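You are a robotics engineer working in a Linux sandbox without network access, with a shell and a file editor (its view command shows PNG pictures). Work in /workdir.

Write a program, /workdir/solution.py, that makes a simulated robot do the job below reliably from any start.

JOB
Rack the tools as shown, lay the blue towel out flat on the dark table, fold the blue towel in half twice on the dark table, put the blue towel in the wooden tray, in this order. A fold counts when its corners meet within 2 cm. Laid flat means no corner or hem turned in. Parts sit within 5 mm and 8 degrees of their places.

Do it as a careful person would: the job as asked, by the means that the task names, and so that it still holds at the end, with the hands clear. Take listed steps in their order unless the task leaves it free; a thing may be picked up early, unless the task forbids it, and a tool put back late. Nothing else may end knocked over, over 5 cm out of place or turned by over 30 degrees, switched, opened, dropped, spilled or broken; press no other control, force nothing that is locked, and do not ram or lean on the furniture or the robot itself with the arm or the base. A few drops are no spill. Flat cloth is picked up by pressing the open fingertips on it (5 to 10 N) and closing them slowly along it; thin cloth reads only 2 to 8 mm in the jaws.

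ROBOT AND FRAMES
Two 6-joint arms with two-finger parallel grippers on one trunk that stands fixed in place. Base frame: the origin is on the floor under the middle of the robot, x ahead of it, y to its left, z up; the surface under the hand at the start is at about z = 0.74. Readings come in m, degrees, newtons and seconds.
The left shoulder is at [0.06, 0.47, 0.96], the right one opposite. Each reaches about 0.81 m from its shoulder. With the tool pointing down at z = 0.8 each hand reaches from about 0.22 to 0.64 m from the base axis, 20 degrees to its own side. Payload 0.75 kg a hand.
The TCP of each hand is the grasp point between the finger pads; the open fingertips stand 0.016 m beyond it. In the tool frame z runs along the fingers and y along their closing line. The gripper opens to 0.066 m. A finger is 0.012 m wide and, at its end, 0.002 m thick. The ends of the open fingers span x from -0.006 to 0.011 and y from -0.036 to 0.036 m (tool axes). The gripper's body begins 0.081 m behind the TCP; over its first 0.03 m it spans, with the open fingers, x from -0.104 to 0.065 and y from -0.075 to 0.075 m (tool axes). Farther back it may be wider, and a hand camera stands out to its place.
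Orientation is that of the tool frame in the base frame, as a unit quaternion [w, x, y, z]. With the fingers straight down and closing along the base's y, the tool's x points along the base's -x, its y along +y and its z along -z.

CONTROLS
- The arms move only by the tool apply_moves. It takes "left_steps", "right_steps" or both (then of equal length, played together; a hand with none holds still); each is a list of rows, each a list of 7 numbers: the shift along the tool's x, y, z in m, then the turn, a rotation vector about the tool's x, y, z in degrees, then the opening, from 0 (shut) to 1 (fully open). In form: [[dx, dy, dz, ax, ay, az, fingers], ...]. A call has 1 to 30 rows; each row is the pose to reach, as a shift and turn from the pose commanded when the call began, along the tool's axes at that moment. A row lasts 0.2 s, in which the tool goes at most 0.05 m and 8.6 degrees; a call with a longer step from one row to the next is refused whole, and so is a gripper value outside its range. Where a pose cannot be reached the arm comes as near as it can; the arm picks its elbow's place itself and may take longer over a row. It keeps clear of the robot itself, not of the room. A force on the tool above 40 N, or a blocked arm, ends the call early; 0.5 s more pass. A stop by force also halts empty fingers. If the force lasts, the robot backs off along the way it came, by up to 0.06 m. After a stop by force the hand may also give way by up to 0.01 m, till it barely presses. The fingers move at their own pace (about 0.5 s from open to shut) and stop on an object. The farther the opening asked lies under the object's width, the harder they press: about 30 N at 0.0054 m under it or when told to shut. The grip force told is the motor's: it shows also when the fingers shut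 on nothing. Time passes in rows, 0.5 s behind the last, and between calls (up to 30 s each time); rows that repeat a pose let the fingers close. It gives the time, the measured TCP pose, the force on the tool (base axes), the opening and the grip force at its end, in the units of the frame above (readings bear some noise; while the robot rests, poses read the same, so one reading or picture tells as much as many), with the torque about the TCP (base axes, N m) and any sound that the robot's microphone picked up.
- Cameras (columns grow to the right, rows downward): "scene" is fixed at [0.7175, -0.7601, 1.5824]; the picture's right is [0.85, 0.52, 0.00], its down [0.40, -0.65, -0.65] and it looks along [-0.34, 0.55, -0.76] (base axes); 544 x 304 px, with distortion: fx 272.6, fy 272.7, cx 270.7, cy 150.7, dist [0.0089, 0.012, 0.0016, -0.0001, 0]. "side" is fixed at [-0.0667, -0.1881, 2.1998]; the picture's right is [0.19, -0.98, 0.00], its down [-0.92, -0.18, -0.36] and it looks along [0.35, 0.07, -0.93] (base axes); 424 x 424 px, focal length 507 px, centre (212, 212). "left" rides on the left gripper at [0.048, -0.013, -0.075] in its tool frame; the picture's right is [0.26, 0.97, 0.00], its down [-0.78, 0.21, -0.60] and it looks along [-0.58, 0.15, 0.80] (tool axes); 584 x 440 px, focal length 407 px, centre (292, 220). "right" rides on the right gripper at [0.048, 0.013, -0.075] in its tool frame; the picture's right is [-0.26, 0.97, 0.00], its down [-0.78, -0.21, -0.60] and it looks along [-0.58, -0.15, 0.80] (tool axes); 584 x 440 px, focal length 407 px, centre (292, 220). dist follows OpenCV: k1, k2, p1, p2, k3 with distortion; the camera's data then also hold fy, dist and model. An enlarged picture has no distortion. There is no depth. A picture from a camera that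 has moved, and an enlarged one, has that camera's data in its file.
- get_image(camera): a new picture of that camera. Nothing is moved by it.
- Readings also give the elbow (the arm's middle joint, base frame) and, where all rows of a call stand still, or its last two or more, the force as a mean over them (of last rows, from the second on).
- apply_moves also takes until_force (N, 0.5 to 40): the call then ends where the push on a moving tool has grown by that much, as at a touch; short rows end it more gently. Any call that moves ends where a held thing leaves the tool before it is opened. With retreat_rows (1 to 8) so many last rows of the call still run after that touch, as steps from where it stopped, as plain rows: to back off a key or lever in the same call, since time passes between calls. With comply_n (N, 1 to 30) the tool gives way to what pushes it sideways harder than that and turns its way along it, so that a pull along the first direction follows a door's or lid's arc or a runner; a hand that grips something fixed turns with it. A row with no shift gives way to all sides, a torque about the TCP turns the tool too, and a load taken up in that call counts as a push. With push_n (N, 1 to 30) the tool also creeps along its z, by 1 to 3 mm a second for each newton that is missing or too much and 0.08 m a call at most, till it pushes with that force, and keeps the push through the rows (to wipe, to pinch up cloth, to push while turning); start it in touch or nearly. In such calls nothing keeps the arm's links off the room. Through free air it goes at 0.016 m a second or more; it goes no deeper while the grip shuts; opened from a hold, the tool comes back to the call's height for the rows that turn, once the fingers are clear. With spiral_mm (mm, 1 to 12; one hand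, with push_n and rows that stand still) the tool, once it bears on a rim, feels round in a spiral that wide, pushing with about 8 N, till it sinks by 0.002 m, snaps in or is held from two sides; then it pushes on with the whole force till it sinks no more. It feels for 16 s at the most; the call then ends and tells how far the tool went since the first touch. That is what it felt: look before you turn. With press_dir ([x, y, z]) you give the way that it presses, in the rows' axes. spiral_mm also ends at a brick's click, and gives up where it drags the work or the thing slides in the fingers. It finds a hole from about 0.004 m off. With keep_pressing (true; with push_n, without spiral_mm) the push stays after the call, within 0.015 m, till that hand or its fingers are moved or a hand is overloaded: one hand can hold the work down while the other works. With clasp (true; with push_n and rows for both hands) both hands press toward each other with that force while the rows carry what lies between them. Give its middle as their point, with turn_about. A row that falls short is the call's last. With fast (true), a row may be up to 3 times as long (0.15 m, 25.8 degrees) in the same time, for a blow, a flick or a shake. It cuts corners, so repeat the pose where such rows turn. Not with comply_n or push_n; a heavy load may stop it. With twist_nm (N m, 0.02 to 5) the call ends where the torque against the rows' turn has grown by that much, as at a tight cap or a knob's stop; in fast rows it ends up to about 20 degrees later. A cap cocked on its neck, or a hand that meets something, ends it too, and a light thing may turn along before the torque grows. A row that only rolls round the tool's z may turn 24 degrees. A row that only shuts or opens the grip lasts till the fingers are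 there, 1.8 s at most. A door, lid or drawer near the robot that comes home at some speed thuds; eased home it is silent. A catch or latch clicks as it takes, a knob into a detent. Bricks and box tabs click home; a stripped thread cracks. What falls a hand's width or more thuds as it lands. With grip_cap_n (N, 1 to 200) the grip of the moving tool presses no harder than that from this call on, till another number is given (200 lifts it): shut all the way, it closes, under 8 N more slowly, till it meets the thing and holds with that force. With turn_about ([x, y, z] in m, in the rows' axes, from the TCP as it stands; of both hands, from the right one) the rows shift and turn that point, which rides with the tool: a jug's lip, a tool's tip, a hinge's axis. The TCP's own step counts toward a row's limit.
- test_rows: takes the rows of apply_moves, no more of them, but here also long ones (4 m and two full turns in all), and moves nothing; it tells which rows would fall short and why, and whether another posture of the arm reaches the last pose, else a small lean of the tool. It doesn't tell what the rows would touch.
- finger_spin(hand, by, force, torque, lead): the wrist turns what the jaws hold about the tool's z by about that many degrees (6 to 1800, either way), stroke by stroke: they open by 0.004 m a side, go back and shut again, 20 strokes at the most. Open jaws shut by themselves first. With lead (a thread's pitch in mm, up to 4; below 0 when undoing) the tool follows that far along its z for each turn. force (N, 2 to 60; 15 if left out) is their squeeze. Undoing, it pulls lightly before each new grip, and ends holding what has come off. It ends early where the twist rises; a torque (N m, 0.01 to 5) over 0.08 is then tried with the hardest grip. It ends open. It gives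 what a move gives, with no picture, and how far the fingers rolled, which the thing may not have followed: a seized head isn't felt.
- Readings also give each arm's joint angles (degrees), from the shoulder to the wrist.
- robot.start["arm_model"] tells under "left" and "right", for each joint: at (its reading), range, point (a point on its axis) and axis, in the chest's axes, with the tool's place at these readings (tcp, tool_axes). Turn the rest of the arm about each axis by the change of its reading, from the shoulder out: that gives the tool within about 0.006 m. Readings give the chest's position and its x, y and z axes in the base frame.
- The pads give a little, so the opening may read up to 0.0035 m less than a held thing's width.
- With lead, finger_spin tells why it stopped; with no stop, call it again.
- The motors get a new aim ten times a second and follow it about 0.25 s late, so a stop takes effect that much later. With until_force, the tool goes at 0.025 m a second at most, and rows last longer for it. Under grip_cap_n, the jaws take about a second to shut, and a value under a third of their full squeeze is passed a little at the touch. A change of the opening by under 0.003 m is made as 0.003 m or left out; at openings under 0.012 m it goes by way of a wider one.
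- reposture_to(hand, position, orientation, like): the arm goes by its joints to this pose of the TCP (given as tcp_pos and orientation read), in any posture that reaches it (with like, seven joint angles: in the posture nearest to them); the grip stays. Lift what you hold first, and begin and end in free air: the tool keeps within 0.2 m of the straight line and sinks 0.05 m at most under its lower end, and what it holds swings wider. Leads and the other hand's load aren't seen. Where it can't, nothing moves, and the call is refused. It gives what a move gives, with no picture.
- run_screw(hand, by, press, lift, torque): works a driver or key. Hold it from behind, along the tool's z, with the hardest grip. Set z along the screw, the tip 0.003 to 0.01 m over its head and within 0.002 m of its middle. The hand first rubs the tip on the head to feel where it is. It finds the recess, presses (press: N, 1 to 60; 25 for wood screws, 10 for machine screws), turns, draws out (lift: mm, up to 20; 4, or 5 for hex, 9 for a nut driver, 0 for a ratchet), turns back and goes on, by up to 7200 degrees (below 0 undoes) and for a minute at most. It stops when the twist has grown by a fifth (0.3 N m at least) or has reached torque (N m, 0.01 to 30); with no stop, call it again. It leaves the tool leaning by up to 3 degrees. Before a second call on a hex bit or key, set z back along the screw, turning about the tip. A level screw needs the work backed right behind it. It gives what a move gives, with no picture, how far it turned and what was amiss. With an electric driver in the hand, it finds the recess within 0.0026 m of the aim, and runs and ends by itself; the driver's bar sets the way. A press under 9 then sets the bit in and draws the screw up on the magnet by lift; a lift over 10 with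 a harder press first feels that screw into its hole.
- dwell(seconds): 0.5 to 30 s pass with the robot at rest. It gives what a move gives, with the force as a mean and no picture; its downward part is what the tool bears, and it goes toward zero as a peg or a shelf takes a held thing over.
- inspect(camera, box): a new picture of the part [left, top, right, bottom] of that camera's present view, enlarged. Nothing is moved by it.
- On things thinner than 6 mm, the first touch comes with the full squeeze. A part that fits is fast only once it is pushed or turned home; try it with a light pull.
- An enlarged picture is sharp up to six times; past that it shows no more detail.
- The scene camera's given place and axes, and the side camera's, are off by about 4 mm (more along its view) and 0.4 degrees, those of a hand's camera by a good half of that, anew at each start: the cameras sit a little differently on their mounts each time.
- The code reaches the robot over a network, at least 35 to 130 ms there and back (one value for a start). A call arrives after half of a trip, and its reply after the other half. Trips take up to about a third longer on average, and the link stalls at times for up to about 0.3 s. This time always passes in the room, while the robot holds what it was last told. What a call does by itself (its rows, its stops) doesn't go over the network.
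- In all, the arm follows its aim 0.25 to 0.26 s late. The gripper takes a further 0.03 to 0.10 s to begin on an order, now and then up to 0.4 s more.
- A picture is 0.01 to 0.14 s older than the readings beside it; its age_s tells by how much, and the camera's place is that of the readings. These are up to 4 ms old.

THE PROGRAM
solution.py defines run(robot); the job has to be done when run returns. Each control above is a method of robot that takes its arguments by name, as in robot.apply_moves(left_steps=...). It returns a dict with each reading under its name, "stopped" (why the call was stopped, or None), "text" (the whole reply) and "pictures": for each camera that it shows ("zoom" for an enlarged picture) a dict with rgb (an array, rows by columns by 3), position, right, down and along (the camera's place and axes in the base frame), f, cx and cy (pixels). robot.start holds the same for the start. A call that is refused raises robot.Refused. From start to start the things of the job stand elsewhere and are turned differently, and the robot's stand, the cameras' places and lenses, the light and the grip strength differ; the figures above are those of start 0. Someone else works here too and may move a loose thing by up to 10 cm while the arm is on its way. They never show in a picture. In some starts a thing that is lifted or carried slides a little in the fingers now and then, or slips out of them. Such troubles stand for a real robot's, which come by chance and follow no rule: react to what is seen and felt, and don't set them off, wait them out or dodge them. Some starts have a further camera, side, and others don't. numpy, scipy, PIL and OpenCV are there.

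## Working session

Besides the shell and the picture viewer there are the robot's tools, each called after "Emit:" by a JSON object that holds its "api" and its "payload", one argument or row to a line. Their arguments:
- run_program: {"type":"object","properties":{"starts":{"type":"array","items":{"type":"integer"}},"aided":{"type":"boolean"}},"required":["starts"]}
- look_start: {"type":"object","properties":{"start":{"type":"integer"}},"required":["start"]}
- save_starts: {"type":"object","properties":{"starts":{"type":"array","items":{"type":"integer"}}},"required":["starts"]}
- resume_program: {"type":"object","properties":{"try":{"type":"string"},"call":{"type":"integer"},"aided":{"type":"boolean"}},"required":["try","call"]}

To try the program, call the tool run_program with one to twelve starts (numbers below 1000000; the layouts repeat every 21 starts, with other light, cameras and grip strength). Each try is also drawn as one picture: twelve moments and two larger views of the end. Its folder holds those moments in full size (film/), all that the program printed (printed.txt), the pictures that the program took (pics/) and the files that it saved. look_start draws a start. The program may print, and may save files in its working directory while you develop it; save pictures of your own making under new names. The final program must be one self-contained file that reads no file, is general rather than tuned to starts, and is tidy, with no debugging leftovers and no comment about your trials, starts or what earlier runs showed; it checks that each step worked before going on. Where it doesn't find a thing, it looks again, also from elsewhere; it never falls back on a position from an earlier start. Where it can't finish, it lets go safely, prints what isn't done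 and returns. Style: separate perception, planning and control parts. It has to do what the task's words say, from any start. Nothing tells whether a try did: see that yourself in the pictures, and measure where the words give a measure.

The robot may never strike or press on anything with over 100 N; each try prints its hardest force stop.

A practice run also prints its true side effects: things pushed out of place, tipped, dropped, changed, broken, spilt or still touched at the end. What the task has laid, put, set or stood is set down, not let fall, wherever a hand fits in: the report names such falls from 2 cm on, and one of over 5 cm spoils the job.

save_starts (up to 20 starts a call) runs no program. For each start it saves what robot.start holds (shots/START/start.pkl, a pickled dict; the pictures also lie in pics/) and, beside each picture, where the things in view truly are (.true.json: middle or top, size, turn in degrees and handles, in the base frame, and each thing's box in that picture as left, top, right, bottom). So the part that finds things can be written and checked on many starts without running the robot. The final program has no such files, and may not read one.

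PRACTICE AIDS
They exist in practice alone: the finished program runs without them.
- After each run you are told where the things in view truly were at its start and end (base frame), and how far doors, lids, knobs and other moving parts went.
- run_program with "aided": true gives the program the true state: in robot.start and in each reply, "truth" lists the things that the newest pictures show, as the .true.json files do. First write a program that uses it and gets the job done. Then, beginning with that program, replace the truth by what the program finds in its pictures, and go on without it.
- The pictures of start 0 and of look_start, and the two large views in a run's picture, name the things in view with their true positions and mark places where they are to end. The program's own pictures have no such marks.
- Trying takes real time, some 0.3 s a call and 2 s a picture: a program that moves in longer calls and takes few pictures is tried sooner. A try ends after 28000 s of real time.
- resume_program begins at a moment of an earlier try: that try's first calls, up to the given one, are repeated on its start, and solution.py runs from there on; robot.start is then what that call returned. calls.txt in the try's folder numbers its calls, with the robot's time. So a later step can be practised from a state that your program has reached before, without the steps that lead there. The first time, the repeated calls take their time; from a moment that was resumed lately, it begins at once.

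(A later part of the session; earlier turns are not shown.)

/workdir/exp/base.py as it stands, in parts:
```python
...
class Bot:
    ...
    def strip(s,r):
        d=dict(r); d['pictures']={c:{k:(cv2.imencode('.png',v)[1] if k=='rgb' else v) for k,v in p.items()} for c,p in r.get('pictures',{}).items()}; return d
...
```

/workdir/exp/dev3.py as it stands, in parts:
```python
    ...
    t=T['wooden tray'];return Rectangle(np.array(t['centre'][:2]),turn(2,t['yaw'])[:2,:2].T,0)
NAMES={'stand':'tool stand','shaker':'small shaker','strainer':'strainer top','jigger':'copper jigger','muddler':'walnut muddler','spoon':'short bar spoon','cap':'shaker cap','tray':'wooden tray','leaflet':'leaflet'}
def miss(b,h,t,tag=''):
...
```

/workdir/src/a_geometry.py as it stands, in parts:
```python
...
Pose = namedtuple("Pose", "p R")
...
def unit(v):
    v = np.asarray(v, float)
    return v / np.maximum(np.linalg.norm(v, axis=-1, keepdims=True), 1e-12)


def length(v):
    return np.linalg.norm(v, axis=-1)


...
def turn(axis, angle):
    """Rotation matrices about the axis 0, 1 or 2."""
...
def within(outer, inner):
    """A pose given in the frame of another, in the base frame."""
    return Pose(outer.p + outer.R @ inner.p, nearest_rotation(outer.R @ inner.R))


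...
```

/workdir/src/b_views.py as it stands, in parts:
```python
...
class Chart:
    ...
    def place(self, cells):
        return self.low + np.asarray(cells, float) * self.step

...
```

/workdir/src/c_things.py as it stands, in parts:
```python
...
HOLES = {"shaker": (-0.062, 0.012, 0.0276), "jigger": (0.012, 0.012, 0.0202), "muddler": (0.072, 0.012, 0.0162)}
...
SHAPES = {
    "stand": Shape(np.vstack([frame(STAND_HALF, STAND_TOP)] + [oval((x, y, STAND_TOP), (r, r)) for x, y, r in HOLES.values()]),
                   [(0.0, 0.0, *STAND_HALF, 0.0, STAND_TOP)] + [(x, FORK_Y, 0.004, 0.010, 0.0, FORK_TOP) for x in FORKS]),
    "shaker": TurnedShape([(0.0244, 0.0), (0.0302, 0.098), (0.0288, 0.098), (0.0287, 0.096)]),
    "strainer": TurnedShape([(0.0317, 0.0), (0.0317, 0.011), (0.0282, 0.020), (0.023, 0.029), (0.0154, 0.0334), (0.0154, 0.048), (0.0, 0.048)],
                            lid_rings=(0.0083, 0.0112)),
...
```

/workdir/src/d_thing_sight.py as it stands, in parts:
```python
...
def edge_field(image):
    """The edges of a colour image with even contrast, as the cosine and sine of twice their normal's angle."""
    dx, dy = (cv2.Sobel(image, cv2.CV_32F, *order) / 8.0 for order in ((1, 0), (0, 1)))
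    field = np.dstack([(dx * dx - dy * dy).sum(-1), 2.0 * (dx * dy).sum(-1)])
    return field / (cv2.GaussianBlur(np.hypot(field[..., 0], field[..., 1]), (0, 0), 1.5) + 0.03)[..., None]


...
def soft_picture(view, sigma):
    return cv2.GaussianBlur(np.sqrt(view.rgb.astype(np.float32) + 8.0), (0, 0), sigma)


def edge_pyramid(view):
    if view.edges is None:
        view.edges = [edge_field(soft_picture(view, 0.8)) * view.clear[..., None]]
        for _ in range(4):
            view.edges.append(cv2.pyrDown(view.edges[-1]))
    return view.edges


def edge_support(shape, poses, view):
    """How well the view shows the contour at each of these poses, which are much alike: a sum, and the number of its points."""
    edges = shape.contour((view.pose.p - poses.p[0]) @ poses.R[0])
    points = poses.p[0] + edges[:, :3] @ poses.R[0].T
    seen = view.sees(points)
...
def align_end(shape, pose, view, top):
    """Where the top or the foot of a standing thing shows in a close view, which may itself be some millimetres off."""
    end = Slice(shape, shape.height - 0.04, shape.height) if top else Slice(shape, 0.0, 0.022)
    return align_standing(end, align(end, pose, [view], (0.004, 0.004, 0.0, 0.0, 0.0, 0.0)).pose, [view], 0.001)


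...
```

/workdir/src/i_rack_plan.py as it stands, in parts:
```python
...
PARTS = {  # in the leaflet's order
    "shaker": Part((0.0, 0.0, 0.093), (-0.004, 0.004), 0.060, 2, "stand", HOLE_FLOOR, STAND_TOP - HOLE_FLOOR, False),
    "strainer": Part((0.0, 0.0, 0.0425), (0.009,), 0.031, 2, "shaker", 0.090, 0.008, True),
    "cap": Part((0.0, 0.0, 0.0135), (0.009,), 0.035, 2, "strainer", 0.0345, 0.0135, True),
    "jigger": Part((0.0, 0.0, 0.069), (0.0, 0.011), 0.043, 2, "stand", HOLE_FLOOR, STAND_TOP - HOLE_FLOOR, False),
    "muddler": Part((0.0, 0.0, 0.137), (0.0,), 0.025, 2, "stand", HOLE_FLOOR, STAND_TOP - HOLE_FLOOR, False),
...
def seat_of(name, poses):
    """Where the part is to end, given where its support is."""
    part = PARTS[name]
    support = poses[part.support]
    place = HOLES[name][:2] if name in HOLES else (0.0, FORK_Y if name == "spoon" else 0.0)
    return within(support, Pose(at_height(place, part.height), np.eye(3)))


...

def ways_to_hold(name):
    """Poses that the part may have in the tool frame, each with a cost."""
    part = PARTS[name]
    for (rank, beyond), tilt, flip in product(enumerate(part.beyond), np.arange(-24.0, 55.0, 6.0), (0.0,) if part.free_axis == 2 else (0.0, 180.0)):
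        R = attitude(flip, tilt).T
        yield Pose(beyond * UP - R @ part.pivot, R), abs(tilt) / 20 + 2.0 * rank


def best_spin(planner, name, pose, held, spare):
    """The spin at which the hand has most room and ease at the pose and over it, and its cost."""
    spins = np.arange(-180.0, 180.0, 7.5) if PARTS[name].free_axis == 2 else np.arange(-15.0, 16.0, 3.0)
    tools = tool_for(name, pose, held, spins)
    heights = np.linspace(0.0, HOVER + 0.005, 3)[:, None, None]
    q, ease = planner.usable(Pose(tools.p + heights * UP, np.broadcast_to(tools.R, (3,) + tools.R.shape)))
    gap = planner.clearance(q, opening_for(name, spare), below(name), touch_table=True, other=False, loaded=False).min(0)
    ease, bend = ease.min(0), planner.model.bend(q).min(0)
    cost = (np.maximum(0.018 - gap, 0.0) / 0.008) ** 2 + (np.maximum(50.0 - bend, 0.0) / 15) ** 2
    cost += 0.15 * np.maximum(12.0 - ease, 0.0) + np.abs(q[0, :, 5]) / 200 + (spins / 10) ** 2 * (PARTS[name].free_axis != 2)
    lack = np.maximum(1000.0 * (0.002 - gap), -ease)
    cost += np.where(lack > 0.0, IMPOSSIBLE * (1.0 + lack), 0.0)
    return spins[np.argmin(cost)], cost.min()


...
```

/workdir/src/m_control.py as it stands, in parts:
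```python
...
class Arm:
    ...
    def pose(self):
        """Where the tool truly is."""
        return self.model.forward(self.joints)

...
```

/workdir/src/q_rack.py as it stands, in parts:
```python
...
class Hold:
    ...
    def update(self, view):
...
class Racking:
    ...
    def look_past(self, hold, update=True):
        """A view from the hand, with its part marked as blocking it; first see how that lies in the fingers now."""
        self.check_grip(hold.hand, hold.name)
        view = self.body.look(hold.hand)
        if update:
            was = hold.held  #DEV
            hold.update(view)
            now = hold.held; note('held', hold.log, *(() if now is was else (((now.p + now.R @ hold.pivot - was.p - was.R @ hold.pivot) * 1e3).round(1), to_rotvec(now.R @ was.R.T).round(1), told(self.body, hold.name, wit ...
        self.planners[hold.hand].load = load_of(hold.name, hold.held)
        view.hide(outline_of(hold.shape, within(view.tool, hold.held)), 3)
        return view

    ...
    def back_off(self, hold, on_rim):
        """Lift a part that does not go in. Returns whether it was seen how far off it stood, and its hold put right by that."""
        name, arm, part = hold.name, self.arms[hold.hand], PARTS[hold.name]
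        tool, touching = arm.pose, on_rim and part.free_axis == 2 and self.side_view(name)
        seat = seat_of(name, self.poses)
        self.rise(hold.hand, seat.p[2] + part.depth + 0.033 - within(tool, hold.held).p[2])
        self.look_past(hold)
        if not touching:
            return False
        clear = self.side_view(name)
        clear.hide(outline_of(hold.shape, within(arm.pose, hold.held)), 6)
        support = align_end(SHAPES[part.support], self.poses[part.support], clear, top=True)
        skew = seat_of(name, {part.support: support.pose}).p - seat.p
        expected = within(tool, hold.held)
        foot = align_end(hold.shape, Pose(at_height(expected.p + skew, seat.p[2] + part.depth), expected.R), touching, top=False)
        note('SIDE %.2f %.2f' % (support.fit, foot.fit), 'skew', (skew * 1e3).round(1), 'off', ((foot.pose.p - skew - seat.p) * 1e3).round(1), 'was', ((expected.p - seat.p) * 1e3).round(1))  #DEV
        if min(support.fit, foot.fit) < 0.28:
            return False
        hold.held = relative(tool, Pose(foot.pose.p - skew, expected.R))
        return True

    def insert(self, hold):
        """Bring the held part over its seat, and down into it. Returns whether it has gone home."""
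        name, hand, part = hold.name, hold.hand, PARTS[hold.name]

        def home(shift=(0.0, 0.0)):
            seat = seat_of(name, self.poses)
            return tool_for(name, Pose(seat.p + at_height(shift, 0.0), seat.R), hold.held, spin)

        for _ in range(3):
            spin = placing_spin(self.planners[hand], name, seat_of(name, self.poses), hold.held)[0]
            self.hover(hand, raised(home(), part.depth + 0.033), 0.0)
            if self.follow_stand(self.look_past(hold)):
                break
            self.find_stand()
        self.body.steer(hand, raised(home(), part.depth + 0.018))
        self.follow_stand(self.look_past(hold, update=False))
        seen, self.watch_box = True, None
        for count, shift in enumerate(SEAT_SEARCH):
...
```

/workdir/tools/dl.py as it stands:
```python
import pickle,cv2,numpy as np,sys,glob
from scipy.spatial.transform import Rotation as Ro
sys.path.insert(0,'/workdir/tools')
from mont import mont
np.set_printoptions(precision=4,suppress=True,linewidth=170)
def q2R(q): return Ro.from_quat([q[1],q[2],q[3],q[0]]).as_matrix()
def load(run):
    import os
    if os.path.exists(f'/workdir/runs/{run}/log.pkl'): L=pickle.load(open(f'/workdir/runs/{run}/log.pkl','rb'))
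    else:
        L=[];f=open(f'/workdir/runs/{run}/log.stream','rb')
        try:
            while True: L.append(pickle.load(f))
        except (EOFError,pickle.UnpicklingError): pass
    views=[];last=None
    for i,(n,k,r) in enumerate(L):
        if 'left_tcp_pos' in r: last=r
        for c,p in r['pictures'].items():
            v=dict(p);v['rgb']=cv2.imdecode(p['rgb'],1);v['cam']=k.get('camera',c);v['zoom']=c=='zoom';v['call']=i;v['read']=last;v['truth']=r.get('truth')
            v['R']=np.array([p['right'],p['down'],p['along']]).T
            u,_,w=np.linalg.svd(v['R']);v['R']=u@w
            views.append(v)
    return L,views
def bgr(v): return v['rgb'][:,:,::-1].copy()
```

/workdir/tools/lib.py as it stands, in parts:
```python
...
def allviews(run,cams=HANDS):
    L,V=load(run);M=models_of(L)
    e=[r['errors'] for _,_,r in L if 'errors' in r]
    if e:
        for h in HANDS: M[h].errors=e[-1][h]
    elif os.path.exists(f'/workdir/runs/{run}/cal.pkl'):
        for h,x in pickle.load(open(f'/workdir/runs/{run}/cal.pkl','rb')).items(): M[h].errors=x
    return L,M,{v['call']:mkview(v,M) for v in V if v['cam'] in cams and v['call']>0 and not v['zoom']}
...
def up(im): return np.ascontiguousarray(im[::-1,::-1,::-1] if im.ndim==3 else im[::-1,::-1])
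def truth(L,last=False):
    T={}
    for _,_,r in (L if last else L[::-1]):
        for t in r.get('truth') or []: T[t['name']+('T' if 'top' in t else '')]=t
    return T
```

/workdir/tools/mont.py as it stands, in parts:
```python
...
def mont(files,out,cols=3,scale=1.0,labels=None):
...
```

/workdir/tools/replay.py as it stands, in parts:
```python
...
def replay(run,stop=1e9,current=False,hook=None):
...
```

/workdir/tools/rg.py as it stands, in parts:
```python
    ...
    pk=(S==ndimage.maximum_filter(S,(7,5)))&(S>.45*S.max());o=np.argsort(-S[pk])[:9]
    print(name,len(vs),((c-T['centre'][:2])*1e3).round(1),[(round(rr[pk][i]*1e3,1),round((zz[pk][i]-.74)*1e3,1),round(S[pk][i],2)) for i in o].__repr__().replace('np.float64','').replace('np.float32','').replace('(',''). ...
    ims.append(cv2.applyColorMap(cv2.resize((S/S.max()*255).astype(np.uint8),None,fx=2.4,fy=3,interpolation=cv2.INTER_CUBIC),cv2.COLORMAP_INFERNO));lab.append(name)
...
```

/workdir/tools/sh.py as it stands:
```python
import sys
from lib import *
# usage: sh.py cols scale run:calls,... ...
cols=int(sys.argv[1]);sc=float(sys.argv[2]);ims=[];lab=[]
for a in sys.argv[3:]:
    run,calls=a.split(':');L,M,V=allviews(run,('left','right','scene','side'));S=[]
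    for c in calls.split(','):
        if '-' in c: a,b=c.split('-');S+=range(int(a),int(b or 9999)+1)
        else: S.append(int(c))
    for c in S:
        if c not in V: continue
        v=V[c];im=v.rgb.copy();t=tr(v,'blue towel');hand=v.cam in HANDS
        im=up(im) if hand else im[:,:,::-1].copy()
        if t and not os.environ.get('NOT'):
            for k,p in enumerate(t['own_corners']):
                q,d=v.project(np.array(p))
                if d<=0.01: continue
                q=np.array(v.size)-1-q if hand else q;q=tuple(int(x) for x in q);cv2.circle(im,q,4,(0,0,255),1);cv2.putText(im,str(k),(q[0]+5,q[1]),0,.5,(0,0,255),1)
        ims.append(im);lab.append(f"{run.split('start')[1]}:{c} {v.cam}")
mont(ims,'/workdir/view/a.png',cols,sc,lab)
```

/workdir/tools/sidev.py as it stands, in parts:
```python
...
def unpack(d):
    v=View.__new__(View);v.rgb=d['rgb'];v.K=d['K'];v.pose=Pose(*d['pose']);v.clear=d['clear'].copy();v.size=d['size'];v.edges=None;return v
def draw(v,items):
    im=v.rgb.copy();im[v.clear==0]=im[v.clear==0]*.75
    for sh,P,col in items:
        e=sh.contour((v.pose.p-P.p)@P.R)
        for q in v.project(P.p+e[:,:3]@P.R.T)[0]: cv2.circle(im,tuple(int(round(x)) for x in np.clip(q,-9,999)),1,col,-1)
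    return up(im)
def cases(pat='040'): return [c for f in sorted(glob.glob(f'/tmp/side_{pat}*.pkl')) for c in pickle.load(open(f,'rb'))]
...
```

```bash
cd /workdir/tools; cat > side.py <<'E'
import sys,pickle
from replay import *
# side.py run... : stores the side-view cases of the runs
for run in sys.argv[1:]:
    C=[]
    def hook(G):
        old=G['Racking'].back_off;al=G['align_end'];cur={}
        def pack(v): return dict(rgb=v.rgb,K=v.K,pose=tuple(v.pose),clear=v.clear,size=v.size)
        def a1(shape,pose,view,top):
            r=al(shape,pose,view,top)
            if top: cur.update(sguess=tuple(pose),sfound=tuple(r.pose),sfit=r.fit,clear=pack(view))
            else: cur.update(guess=tuple(pose),found=tuple(r.pose),fit=r.fit,touch=pack(view))
            return r
        def bo(s,hold,on):
            cur.clear();T=dict(s.body.robot.truth);n=s.body.robot.n;off=G['offset'](s.body,hold.name)
            r=old(s,hold,on)
            if cur: C.append(dict(cur,name=hold.name,call=n,T=T,run=run,off=off))
            return r
        G['align_end']=a1;G['Racking'].back_off=bo
    replay(run,hook=hook);pickle.dump(C,open(f'/tmp/side_{run}.pkl','wb'));print(run,len(C))
E
grep -l SIDE ../runs/041*/o.txt; time python side.py $(grep -l SIDE ../runs/041*/o.txt | cut -d/ -f3) > /tmp/o.txt; tail -8 /tmp/o.txt; cat > sv2.py <<'E'
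from sidev import *
ims=[];lab=[]
for c in cases('041'):
    print(c['run'],c['call'],c['name'],c['off'])
    if c['run'].endswith('52') and c['call'] in (185,210,253,340):
        s=SHAPES[PARTS[c['name']].support]
        ims+=[draw(unpack(c['touch']),[(SHAPES[c['name']],Pose(*c['found']),(0,255,0)),(s,Pose(*c['sfound']),(0,0,255))]),up(c['touch']['rgb'])];lab+=[str(c['call'])+c['off'],'']
mont(ims,'/workdir/view/a.png',4,.7,lab)
E
rm -f ../view/a.png; python sv2.py
```

```text
../runs/041_start42/o.txt
../runs/041_start48/o.txt
../runs/041_start50/o.txt
../runs/041_start52/o.txt
../runs/041_start59/o.txt
../runs/041_start68/o.txt
041_start42 5
041_start48 1
041_start50 1
041_start52 13
041_start59 1
041_start68 3
041_start42 93 strainer [ 3. -1.] foot 0.845 tilt 2/1
041_start42 107 strainer [1. 0.] foot 0.843 tilt 3/2
041_start42 121 strainer [ 2. -1.] foot 0.843 tilt 2/2
041_start42 135 strainer [2. 3.] foot 0.845 tilt 1/0
041_start42 151 strainer [-2. -2.] foot 0.846 tilt 0/0
041_start48 97 strainer [ 1. -1.] foot 0.844 tilt 2/2
041_start50 173 jigger [-0.5  0.7] foot 0.771 tilt 2
041_start52 96 strainer [ 1. -1.] foot 0.844 tilt 2/3
041_start52 182 jigger [1.6 2.7] foot 0.770 tilt 2
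041_start52 197 jigger [-1.4  3. ] foot 0.771 tilt 3
041_start52 210 jigger [-1.3  4. ] foot 0.770 tilt 3
041_start52 225 jigger [-3.2  5.2] foot 0.771 tilt 3
041_start52 237 jigger [-3.2  5.2] foot 0.771 tilt 3
041_start52 253 jigger [-3.7  9.3] foot 0.772 tilt 3
041_start52 302 jigger [-1.6  1. ] foot 0.770 tilt 3
041_start52 315 jigger [0.7 3.8] foot 0.771 tilt 2
041_start52 328 jigger [-1.4  3. ] foot 0.771 tilt 2
041_start52 340 jigger [-0.3  3.9] foot 0.772 tilt 1
041_start52 353 jigger [-1.3  4. ] foot 0.771 tilt 1
041_start52 366 jigger [-2.2  5.1] foot 0.772 tilt 0
041_start59 170 jigger [-2.1 -1.8] foot 0.771 tilt 2
041_start68 91 strainer [ 2. -2.] foot 0.845 tilt 1/1
041_start68 105 strainer [ 1. -2.] foot 0.845 tilt 1/1
041_start68 118 strainer [ 2. -1.] foot 0.845 tilt 2/2Traceback (most recent call last):
  File "/workdir/tools/replay.py", line 30, in replay
    try: G['main'](G['SPY'])
         ~~~~~~~~~^^^^^^^^^^
  File "solution.py", line 2575, in main
    try: K.rack(n)
         ~~~~~~^^^
  File "solution.py", line 2036, in rack
    if self.is_seated(name, move.hand):
       ~~~~~~~~~~~~~~^^^^^^^^^^^^^^^^^
  File "solution.py", line 2008, in is_seated
    view = self.body.look(hand) if pitch is None else self.things.view_of(self.poses[name].p, 0.24, pitch)
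                                                      ~~~~~~~~~~~~~~~~~~~^^^^^^^^^^^^^^^^^^^^^^^^^^^^^^^^^
  File "solution.py", line 1756, in view_of
    self.body.travel({hand: goal}, hold=2, grips=None if len(planner.load) else {hand: MAX_OPENING})
    ~~~~~~~~~~~~~~~~^^^^^^^^^^^^^^^^^^^^^^^^^^^^^^^^^^^^^^^^^^^^^^^^^^^^^^^^^^^^^^^^^^^^^^^^^^^^^^^^
  File "solution.py", line 1612, in travel
    return all([self.follow({hand: self.planners[hand].route(goals[hand], gap, **how)}, speed, hold, grips) for hand in order])
                ~~~~~~~~~~~^^^^^^^^^^^^^^^^^^^^^^^^^^^^^^^^^^^^^^^^^^^^^^^^^^^^^^^^^^^^^^^^^^^^^^^^^^^^^^^^
  File "solution.py", line 1595, in follow
    return self.play({hand: resampled(path, stations) for hand, path in paths.items()}, grips, **how)
           ~~~~~~~~~^^^^^^^^^^^^^^^^^^^^^^^^^^^^^^^^^^^^^^^^^^^^^^^^^^^^^^^^^^^^^^^^^^^^^^^^^^^^^^^^^
  File "solution.py", line 1565, in play
    self._call("apply_moves", **steps, **how)
    ~~~~~~~~~~^^^^^^^^^^^^^^^^^^^^^^^^^^^^^^^
  File "solution.py", line 1540, in _call
    self.reply = getattr(self.robot, name)(**arguments)
                 ~~~~~~~~~~~~~~~~~~~~~~~~~^^^^^^^^^^^^^
  File "solution.py", line 2457, in f
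    if s.t>globals().get('TMAX',1e9): raise SystemExit('time cap')
                                      ^^^^^^^^^^^^^^^^^^^^^^^^^^^^
SystemExit: time cap

real	4m35.039s
user	3m55.575s
sys	0m2.740s
```

View /workdir/view/a.png

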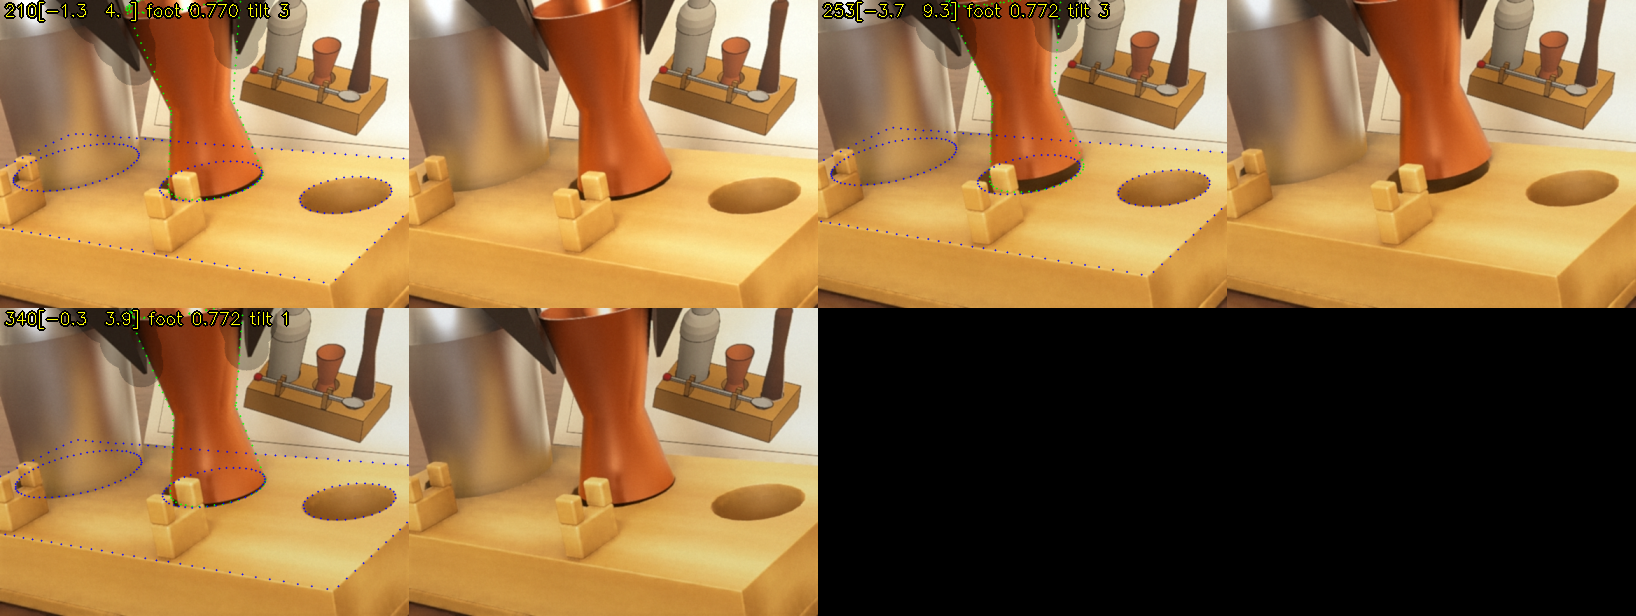

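```bash
cd /workdir/tools; grep -n "def offset" -A12 ../exp/dev3.py; ls /tmp/side_0*; cat > sv3.py <<'E'
from sidev import *
import re
def true_off(c):
    T=c['T'];N={'strainer':'strainer top','shaker':'shaker'}
    if 'off' in c: return np.array([float(x) for x in c['off'].split(']')[0].strip('[').split()])
    return None
R={}
for c in cases('041'):
    name=c['name'];part=PARTS[name];t=true_off(c)
    seat=seat_of(name,{part.support:Pose(*c['sfound'])}).p
    line='%s %d %s'%(c['run'][9:],c['call'],name)
    for mode in (0,1,2):
        v=unpack(c['touch']);w=unpack(c['clear'])
        if mode:
            f=edge_pyramid(w)[0];m=np.hypot(f[...,0],f[...,1])
            if mode==1:
                e=edge_pyramid(v)[0]*(1-np.clip(m,0,1))[...,None]
            else: e=edge_pyramid(v)[0]-0.6*f
            v.edges=[e.astype(np.float32)]
            for _ in range(4): v.edges.append(cv2.pyrDown(v.edges[-1]))
        r=align_end(SHAPES[name],Pose(*c['guess']),v,False)
        d=unit((seat-v.pose.p)[:2]);err=(r.pose.p-seat)[:2]*1e3-t;e2=(err@d,err@[-d[1],d[0]])
        R.setdefault(mode,[]).append(e2);line+='  | %.2f %5.1f %5.1f'%(r.fit,*e2)
    print(line,' true along %.1f'%(t@d))
for m in R: print(m,np.sqrt(np.mean(np.square(R[m]),0)))
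E
python sv3.py
```

```text
62:def offset(b,name):
63-    T=b.robot.truth;t=T.get(NAMES[name]);s=T.get(NAMES[PARTS[name].support])
64-    if PARTS[name].support=='stand' or not(t and s): return seated(b,name)
65-    return '%s foot %.3f tilt %s/%s'%(((np.array(t['centre'])-s['centre'])[:2]*1e3).round(1),t['foot_top_z'][0],t.get('tilt'),s.get('tilt'))
66-def foot_off(b,name):
67-    T=b.robot.truth;t=T.get(NAMES[name]);s=T.get(NAMES[PARTS[name].support])
68-    if not(t and s): return ''
69-    c=np.array(s['centre'])+(turn(2,s['yaw'])@at_height(HOLES[name][:2],0) if name in HOLES else 0)
70-    return 'TRUE %s tilt %s'%(((np.array(t['centre'])-c)[:2]*1e3).round(1),t.get('tilt'))
/tmp/side_040_start11.pkl
/tmp/side_040_start12.pkl
/tmp/side_040_start13.pkl
/tmp/side_040_start18.pkl
/tmp/side_040_start20.pkl
/tmp/side_040_start4.pkl
/tmp/side_040_start6.pkl
/tmp/side_040_start9.pkl
/tmp/side_041_start42.pkl
/tmp/side_041_start48.pkl
/tmp/side_041_start50.pkl
/tmp/side_041_start52.pkl
/tmp/side_041_start59.pkl
/tmp/side_041_start68.pkl
42 93 strainer  | 0.56  -0.2   2.0  | 0.39   0.0   2.2  | 0.43   0.1   2.2  true along 1.3
42 107 strainer  | 0.55   0.3   0.8  | 0.37   1.3   1.0  | 0.30  21.3   0.3  true along 0.7
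42 121 strainer  | 0.69  -2.4   0.7  | 0.60  -2.4   0.7  | 0.67  -2.4   0.7  true along 0.6
42 135 strainer  | 0.78  -0.2  -2.3  | 0.46  -1.8  -2.4  | 0.55  -0.2  -2.3  true along 3.6
42 151 strainer  | 0.46   2.2  -1.3  | 0.38   2.2  -1.4  | 0.45   2.2  -1.3  true along -2.8
48 97 strainer  | 0.51  -1.2   2.7  | 0.35  -1.4   2.3  | 0.42  -1.3   2.3  true along -0.3
50 173 jigger  | 0.73  -0.6  -3.0  | 0.54  -0.6  -2.8  | 0.65  -0.6  -2.9  true along 0.3
52 96 strainer  | 0.75  -2.3  -0.3  | 0.57  -2.6  -0.2  | 0.73  -2.7  -0.2  true along -0.1
52 182 jigger  | 0.58  -3.5  -4.2  | 0.43  -3.5  -4.3  | 0.51  -3.4  -4.2  true along 3.1
52 197 jigger  | 0.69  -1.5  -5.0  | 0.54   2.0  -5.0  | 0.63   2.3  -5.1  true along 1.2
52 210 jigger  | 0.72  -2.7  -5.4  | 0.56   0.9  -5.5  | 0.62   1.0  -5.5  true along 2.0
52 225 jigger  | 0.64  -2.3  -7.7  | 0.52   5.5  -7.5  | 0.65   5.8  -7.6  true along 1.5
52 237 jigger  | 0.66  -3.0  -7.0  | 0.54   4.8  -6.9  | 0.66   5.0  -7.0  true along 1.5
52 253 jigger  | 0.45  -3.9 -12.2  | 0.54   9.1 -12.7  | 0.68   9.1 -12.7  true along 4.1
52 302 jigger  | 0.56  -0.1  -0.4  | 0.44   0.1  -0.5  | 0.59  -0.1  -0.4  true along -0.4
52 315 jigger  | 0.76  -3.0  -4.3  | 0.57  -0.4  -4.4  | 0.64  -0.3  -4.4  true along 3.2
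52 328 jigger  | 0.65   0.4  -2.9  | 0.56   0.6  -3.0  | 0.64   0.4  -2.9  true along 1.2
52 340 jigger  | 0.73  -3.6  -4.5  | 0.59  -1.1  -4.3  | 0.67  -1.1  -4.3  true along 2.6
52 353 jigger  | 0.72  -2.9  -4.9  | 0.62   0.9  -4.9  | 0.68   0.9  -4.9  true along 2.0
52 366 jigger  | 0.73  -3.0  -7.0  | 0.59   2.7  -7.0  | 0.74   2.9  -7.0  true along 2.2
59 170 jigger  | 0.76   4.1  -3.9  | 0.58   4.0  -4.1  | 0.70   4.1  -3.9  true along -2.7
68 91 strainer  | 0.60   0.7   1.8  | 0.43   1.3   1.9  | 0.50   0.9   1.4  true along -0.2
68 105 strainer  | 0.64   1.8   0.7  | 0.46   1.5   0.9  | 0.53   1.7   0.7  true along -0.9
68 118 strainer  | 0.56  -0.1   1.7  | 0.51  -0.1   1.7  | 0.58  -1.0   1.7  true along 0.6
0 [2.3254 4.5652]
1 [2.9395 4.6124]
2 [5.2612 4.5954]
```

```bash
cd /workdir/tools; python - <<'E'
import re
s=open('sv3.py').read()
s=s.replace("    if 'off' in c: return","    if c['name'] in HOLES: return (turn(2,T['wooden stand' if 'wooden stand' in T else [k for k in T if 'stand' in k][0]]['yaw'])@np.array([float(x) for x in c['off'].split(']')[0].strip('[').split()]+[0]))[:2]\n    if 'off' in c: return")
open('sv3.py','w').write(s)
E
python sv3.py | grep -v strainer
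```

```text
50 173 jigger  | 0.73  -0.8  -1.4  | 0.54  -0.7  -1.2  | 0.65  -0.8  -1.4  true along 0.4
52 182 jigger  | 0.58  -1.5  -0.5  | 0.43  -1.5  -0.6  | 0.51  -1.4  -0.5  true along 1.0
52 197 jigger  | 0.69  -3.5  -1.0  | 0.54  -0.0  -1.1  | 0.63   0.3  -1.1  true along 3.2
52 210 jigger  | 0.72  -4.6  -0.1  | 0.56  -1.0  -0.2  | 0.62  -0.9  -0.2  true along 3.9
52 225 jigger  | 0.64  -6.8  -0.8  | 0.52   0.9  -0.7  | 0.65   1.3  -0.7  true along 6.0
52 237 jigger  | 0.66  -7.5  -0.2  | 0.54   0.3  -0.1  | 0.66   0.5  -0.2  true along 6.0
52 253 jigger  | 0.45  -9.3   0.1  | 0.54   3.7  -0.4  | 0.68   3.7  -0.4  true along 9.5
52 302 jigger  | 0.56  -2.3   0.8  | 0.44  -2.0   0.8  | 0.59  -2.3   0.9  true along 1.8
52 315 jigger  | 0.76  -2.3   0.8  | 0.57   0.4   0.7  | 0.64   0.5   0.7  true along 2.4
52 328 jigger  | 0.65  -1.6   1.0  | 0.56  -1.4   0.9  | 0.64  -1.6   1.0  true along 3.2
52 340 jigger  | 0.73  -4.2   0.7  | 0.59  -1.6   0.9  | 0.67  -1.6   0.9  true along 3.2
52 353 jigger  | 0.72  -4.8   0.4  | 0.62  -1.0   0.4  | 0.68  -1.0   0.4  true along 3.9
52 366 jigger  | 0.73  -6.1  -0.3  | 0.59  -0.4  -0.3  | 0.74  -0.3  -0.3  true along 5.3
59 170 jigger  | 0.76   1.6  -0.7  | 0.58   1.4  -0.9  | 0.70   1.6  -0.7  true along -0.2
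0 [3.7649 1.1958]
1 [1.5777 1.1935]
2 [4.6119 1.1472]
```

```bash
cd /workdir; python - <<'E'
s=open('src/d_thing_sight.py').read()
s=s.replace('''def edge_pyramid(view):
    if view.edges is None:
        view.edges = [edge_field(soft_picture(view, 0.8)) * view.clear[..., None]]
        for _ in range(4):
            view.edges.append(cv2.pyrDown(view.edges[-1]))
    return view.edges
''','''def edge_pyramid(view):
    if view.edges is None:
        view.edges = [edge_field(soft_picture(view, 0.8)) * view.clear[..., None]]
        for _ in range(4):
            view.edges.append(cv2.pyrDown(view.edges[-1]))
    return view.edges


def hide_edges_of(view, other):
    """Mark as blocked in the view what shows as an edge in the other, taken from the same place."""
    view.clear, view.edges = view.clear * (1.0 - np.minimum(length(edge_pyramid(other)[0]), 1.0)), None
''')
open('src/d_thing_sight.py','w').write(s)
E
grep -n "clear" src/b_views.py; sed -n '/^class View/,/^def /p' src/b_views.py
```

```text
48:        self.clear = np.ones(self.rgb.shape[:2], np.uint8)
69:            cv2.fillPoly(self.clear, [hull], 0)
70:            cv2.polylines(self.clear, [hull], True, 0, 2 * margin + 1)
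77:                cv2.circle(self.clear, tuple(int(n) for n in pixel), int(self.K[0, 0] * (1.2 * radius + 0.005) / distance), 0, -1)
108:        return (self.sample(self.clear, pixels) > 0) & (depth > 0.01)
120:        """Mask of the clear pixels that look down at least this steeply."""
121:        rays = self.rays(np.moveaxis(np.indices(self.clear.shape)[::-1], 0, -1).astype(np.float32))
122:        return self.clear * (unit(rays) @ self.pose.R[2] < -sine)
class View:
    """One picture with its camera. A hand camera's pose follows the calibration of its arm."""

    def __init__(self, picture, model=None, opening=MAX_OPENING):
        self.rgb = np.ascontiguousarray(picture["rgb"], np.uint8)
        self.K = np.array([[picture["f"], 0.0, picture["cx"] - 0.5],
                           [0.0, picture.get("fy", picture["f"]), picture["cy"] - 0.5], [0.0, 0.0, 1.0]])
        if "dist" in picture:
            self.rgb = cv2.undistort(self.rgb, self.K, np.array(picture["dist"], float))
        self.size = self.rgb.shape[1::-1]
        self.model, self.pose = model, camera_pose(picture)
        self.clear = np.ones(self.rgb.shape[:2], np.uint8)
        self.edges = None
        if model is not None:
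            self.joints = model.camera_joints(self.pose)
            self.update()
            self._hide_fingers(opening)

    def update(self):
        self.pose = self.model.true_camera(self.joints)
        self.tool = self.model.forward(self.joints + self.model.errors[:6])

    def _hide_fingers(self, opening):
        for side in (-1.0, 1.0):
            shape = (FINGER_SHAPE + [0.0, opening / 2, 0.0]) * [1.0, side, 1.0]
            self.hide(self.tool.p + shape @ self.tool.R.T, 8)

    def hide(self, points, margin=0):
        """Mark the outline of these points as blocked."""
        pixels, depth = self.project(points)
        if (depth > 0.005).sum() >= 3:
            hull = cv2.convexHull(np.clip(pixels[depth > 0.005], -5000, 5000).astype(np.int32))
            cv2.fillPoly(self.clear, [hull], 0)
            cv2.polylines(self.clear, [hull], True, 0, 2 * margin + 1)
            self.edges = None

    def hide_balls(self, centres, radii):
        pixels, depth = self.project(centres)
        for pixel, distance, radius in zip(pixels, depth, radii):
            if distance > radius and np.abs(pixel).max() < 5000:
                cv2.circle(self.clear, tuple(int(n) for n in pixel), int(self.K[0, 0] * (1.2 * radius + 0.005) / distance), 0, -1)

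    def project(self, points):
        c = (np.asarray(points) - self.pose.p) @ self.pose.R @ self.K.T
        return c[..., :2] / np.maximum(c[..., 2:], 1e-6), c[..., 2]

    def box_round(self, point, radius):
        """Left, top, right and bottom of the part of the picture that shows so much round the point."""
        pixel, depth = self.project(point)
        half = min(self.K[0, 0] * radius / depth, min(self.size) / 2 - 1)
        middle = np.clip(pixel, half, np.array(self.size) - half)
        return [int(n) for n in (*(middle - half), *(middle + half))]

    def rays(self, pixels):
        """Directions in the camera's own axes, scaled to unit depth."""
        return at_height(pixels, 1.0) @ np.linalg.inv(self.K).T

    def on_level(self, pixels, z):
        d = self.rays(pixels) @ self.pose.R.T
        return self.pose.p + d * ((z - self.pose.p[2]) / d[..., 2])[..., None]

    def sample(self, image, pixels):
        """Values of a picture-sized array at these pixels; zero outside."""
        flat = np.asarray(pixels, np.float32).reshape(-1, 2)
        count = len(flat)
        grid = np.concatenate([flat, np.zeros((-count % 1024, 2), np.float32)]).reshape(-1, 1024, 2)
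        values = cv2.remap(image, np.clip(grid, -9, 9999), None, cv2.INTER_LINEAR)
        return values.reshape((-1,) + image.shape[2:])[:count].reshape(np.shape(pixels)[:-1] + image.shape[2:])

    def sees(self, points):
        pixels, depth = self.project(points)
        return (self.sample(self.clear, pixels) > 0) & (depth > 0.01)

    def homography(self, chart, z):
        plane = np.array([[0.0, chart.step, chart.low[0]], [chart.step, 0.0, chart.low[1]], [0.0, 0.0, z]])
        return self.K @ self.pose.R.T @ (plane - np.outer(self.pose.p, UP))

    def flatten(self, image, chart, z=TABLE_Z):
        """A picture-sized array as it would lie on the chart at this height."""
        return cv2.warpPerspective(image, self.homography(chart, z), chart.shape[::-1],
                                   flags=cv2.INTER_LINEAR | cv2.WARP_INVERSE_MAP)

    def steep_part(self, sine):
        """Mask of the clear pixels that look down at least this steeply."""
        rays = self.rays(np.moveaxis(np.indices(self.clear.shape)[::-1], 0, -1).astype(np.float32))
        return self.clear * (unit(rays) @ self.pose.R[2] < -sine)

    def coverage(self, chart, z=TABLE_Z, sine=0.25):
        """Which cells of the chart the view shows."""
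        ahead = (at_height(chart.places(), z) - self.pose.p) @ self.pose.R[:, 2] > 0
        return (self.flatten(self.steep_part(sine) * 255, chart, z) > 250) & ahead


def masked_blur(image, mask, sigma):
```

```bash
cd /workdir/tools; cat > /tmp/p4.py <<'E'
import sys;sys.path.insert(0,'/workdir/tools')
from replay import *
G,F=replay('041_start4',209)
K=F['main']['K'];P=K.poses
import pickle
print({n:(p.p.round(3),round(G['np'].degrees(G['np'].arctan2(p.R[1,0],p.R[0,0])))) for n,p in P.items()})
print({n:(t['centre'],t['yaw']) for n,t in K.body.robot.truth.items()})
for hand,pl in K.planners.items():
  for held,c in G['ways_to_hold']('spoon'):
    a=G['placing_spin'](pl,'spoon',G['seat_of']('spoon',P),held);b=G['best_spin'](pl,'spoon',P['spoon'],held,.009)
    if min(a[1],b[1])<3000: print(hand,round(c,1),round(held.R[0,0]),a,b)
E
python /tmp/p4.py 2>&1 | tail -40 | sed 's/np.float64//g' | cut -c1-900
```

```text
{'stand': (array([0.586, 0.439, 0.74 ]), 70), 'spoon': (array([0.53 , 0.454, 0.74 ]), -106), 'leaflet': (array([0.85 , 0.388, 0.74 ]), -84), 'tray': (array([ 0.371, -0.271,  0.74 ]), 91), 'shaker': (array([0.554, 0.386, 0.748]), 70), 'strainer': (array([0.555, 0.386, 0.838]), 70), 'cap': (array([0.556, 0.386, 0.872]), 70), 'jigger': (array([0.579, 0.454, 0.748]), 70), 'muddler': (array([0.599, 0.511, 0.748]), 70)}
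Traceback (most recent call last):
  File "/tmp/p4.py", line 7, in <module>
    print({n:(t['centre'],t['yaw']) for n,t in K.body.robot.truth.items()})
                          ~^^^^^^^
KeyError: 'yaw'
```

```bash
cd /workdir; python - <<'E'
s=open('src/d_thing_sight.py').read()
s=s.replace('''    view.clear, view.edges = view.clear * (1.0 - np.minimum(length(edge_pyramid(other)[0]), 1.0)), None
''','''    view.clear, view.edges = view.clear * (1.0 - np.minimum(length(edge_pyramid(other)[0]), 1.0)).astype(np.float32), None
''')
open('src/d_thing_sight.py','w').write(s)
s=open('src/q_rack.py').read()
s=s.replace('''        expected = within(tool, hold.held)
        foot =''','''        expected = within(tool, hold.held)
        hide_edges_of(touching, clear)
        foot =''')
s=s.replace('''        if update:
''','''        if update and PARTS[hold.name].free_axis == 2:
''')
open('src/q_rack.py','w').write(s)
E
grep -n "seek\|missing" runs/041_start4/o.txt | cut -c1-150; sed -n '/^def likely_places/,$p' src/d_thing_sight.py; grep -n "spoon" -B1 -A12 src/c_things.py | sed -n 1,70p; cd tools; python - <<'E'
from lib import *
L,M,V=allviews('041_start4')
T={}
for l in L:
    for t in l[2].get('truth',[]): T.setdefault(t['name'],t)
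print({n:(t['centre'],t.get('yaw')) for n,t in T.items()})
E
rm -f ../view/a.png; NOT=1 python sh.py 3 0.8 041_start4:1-27
```

```text
3:[27 25s] seek stand (np.float64(1.44), array([0.5841, 0.4383, 0.74  ]))
4:[27 25s] seek shaker (np.float64(0.95), array([0.4548, 0.4955, 0.74  ]))
5:[27 25s] seek strainer (np.float64(0.65), array([0.4487, 0.3784, 0.74  ]))
6:[27 25s] seek jigger (np.float64(1.09), array([0.3712, 0.4878, 0.74  ]))
7:[27 25s] seek muddler (np.float64(1.05), array([0.3141, 0.5549, 0.74  ]))
8:[27 25s] seek spoon (np.float64(0.42), array([0.5303, 0.4539, 0.74  ]))
9:[27 25s] seek cap (np.float64(0.93), array([0.5535, 0.1616, 0.74  ]))
10:[27 25s] seek leaflet (np.float64(1.39), array([0.8505, 0.3881, 0.74  ]))
11:[27 25s] seek tray (np.float64(1.16), array([ 0.371 , -0.2712,  0.74  ]))
12:[27 25s] missing []
def likely_places(shape, views, chart, allowed, count):
    """The poses on the allowed cells of the chart where the shape's level edges show best."""
    edges = shape.level_edges
    half = int(shape.reach / chart.step) + 2
    wide = Chart(chart.low - half * chart.step, chart.place(np.array(chart.shape) - 1 + half), chart.step)
    fields = {z: level_field(views, wide, TABLE_Z + z) for z in np.unique(edges[:, 2])}
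    red = None if shape.red_spot is None else red_spots(views, wide, TABLE_Z + shape.red_spot[2])
    best, best_yaw = np.full((2,) + chart.shape, -1.0, np.float32)
    for yaw in np.arange(shape.yaws[0], shape.yaws[1] + 1e-6, np.degrees(2.0 * chart.step / shape.reach)):
        R = turn(2, yaw)[:2, :2]
        cells, code = np.round(edges[:, :2] @ R.T / chart.step).astype(int) + half, normal_code((edges[:, 3:5] @ R.T)[:, ::-1])
        score = np.zeros(chart.shape, np.float32)
        for z, field in fields.items():
            kernel = np.zeros((2 * half + 1,) * 2 + (2,), np.float32)
            np.add.at(kernel, tuple(cells[edges[:, 2] == z].T), code[edges[:, 2] == z])
            score += cv2.matchTemplate(field, kernel, cv2.TM_CCORR)
        if red is not None:
            row, column = np.round(R @ shape.red_spot[:2] / chart.step).astype(int) + half
            score *= red[row:row + chart.shape[0], column:column + chart.shape[1]]
        best_yaw[score > best] = yaw
        best = np.maximum(best, score)
    best *= allowed
    peaks = np.argwhere((best == ndimage.maximum_filter(best, int(0.02 / chart.step))) & (best > 0.4 * best.max()))
    peaks = sorted(peaks, key=lambda cell: -best[tuple(cell)])[:count]
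    return [standing(chart.place(cell), best_yaw[tuple(cell)]) for cell in peaks]


def nearest_views(shape, pose, views, count=5):
    """The views that show the most of a thing at this pose from the nearest."""
    points = pose.p + shape.edges[::3, :3] @ pose.R.T
    return sorted(views, key=lambda view: -view.sees(points).mean() / length(view.pose.p - pose.p))[:count]


def find(shape, views, low, high, taken):
    """The best sighting of a thing that stands between these corners and off the solids that are taken; or None."""
    chart = Chart(low, high, max(0.0015, shape.reach / 45))
    places = chart.places()
    allowed = np.all([np.ones(chart.shape, bool)] + [solid.ground_distance(places) > 0.008 for solid in taken], 0)
    sightings = [align_standing(shape, pose, nearest_views(shape, pose, views)) for pose in likely_places(shape, views, chart, allowed, 3)]
    if shape.red_spot is not None:
        sightings = [Sighting(pose, fit * redness(views, pose.p + pose.R @ shape.red_spot)) for pose, fit in sightings]
    return max(sightings, key=lambda sighting: sighting.fit, default=None)


def align_held(shape, held, pivot, view, slide):
    """How a thing lies in the fingers, in the tool frame, if it may have slid about so far from there and swung about its pivot."""
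    grip = within(view.tool, Pose(held.p + held.R @ pivot, np.eye(3)))
    found = align(shape, within(view.tool, held), [view], (slide, 0.0, slide, 0.0, 1500.0 * slide, 0.0), grip)
    return Sighting(relative(view.tool, found.pose), found.fit)


def free_width(views):
    """How far to the left the table is seen to run before a wall rises from it."""
    chart = Chart((0.27, 0.55), (0.85, 0.95), 0.004)
    seen = np.any([view.coverage(chart, sine=0.35) for view in views], 0).sum(0)
    ends = (level_field(views, chart, TABLE_Z)[..., 0].sum(0) > 0.1 * (seen + 20)) | (seen < 5)
    return chart.place((0, np.argmax(np.append(ends, True))))[1] - 0.008


def outline_of(shape, pose):
    return pose.p + shape.edges[:, :3] @ pose.R.T


def solids_of(shape, pose):
    yaw = bearing(pose.R[:, 0])
    return [Solid(pose.p + pose.R @ (x, y, 0.0), pose.p[2] + top, (a, b), yaw, radius) for x, y, a, b, radius, top in shape.blocks]


102-    "muddler": TurnedShape([(0.0141, 0.0009), (0.015, 0.003), (0.0147, 0.035), (0.0093, 0.084), (0.0126, 0.140), (0.0112, 0.147), (0.006, 0.152), (0.0, 0.152)]),
103:    "spoon": Shape(np.vstack([line((-0.079, y, REST_TOP + 0.0025), (0.061, y, REST_TOP + 0.0025)) for y in (-0.003, 0.003)]
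104-                             + [oval(KNOB, (0.0076, 0.0058), 0.0015), oval((0.0775, 0.0, SHAFT_Z), (0.017, 0.012), 0.002)]),
105-                   [(0.0, 0.0, 0.094, 0.013, 0.0, 0.023)], red_spot=KNOB),
106-    "cap": TurnedShape([(0.0174, 0.0), (0.0174, 0.0185), (0.0151, 0.0228), (0.0, 0.0228)]),
107-    "leaflet": Shape(np.vstack([line((-0.21, y, z), (0.21, y, z), 0.01) for y, z in ((-0.096, 0.002), (0.0, 0.265))]
108-                               + [line((x, -0.096, 0.002), (x, 0.0, 0.265), 0.01) for x in (-0.21, 0.21)]),
109-                     [(0.0, 0.0, 0.215, 0.098 - 0.36 * z, 0.0, z + 0.033) for z in np.arange(8) * 0.033], yaws=(-150.0, -30.0)),
110-    "tray": Shape(np.vstack([frame((0.125, 0.100), 0.030, 0.008), frame((0.119, 0.094), 0.030, 0.008)]),
111-                  [(0.0, 0.0, 0.125, 0.100, 0.0, 0.030)], yaws=(0.0, 180.0)),
112-}
113-
114-Traceback (most recent call last):
  File "<stdin>", line 6, in <module>
KeyError: 'centre'
```

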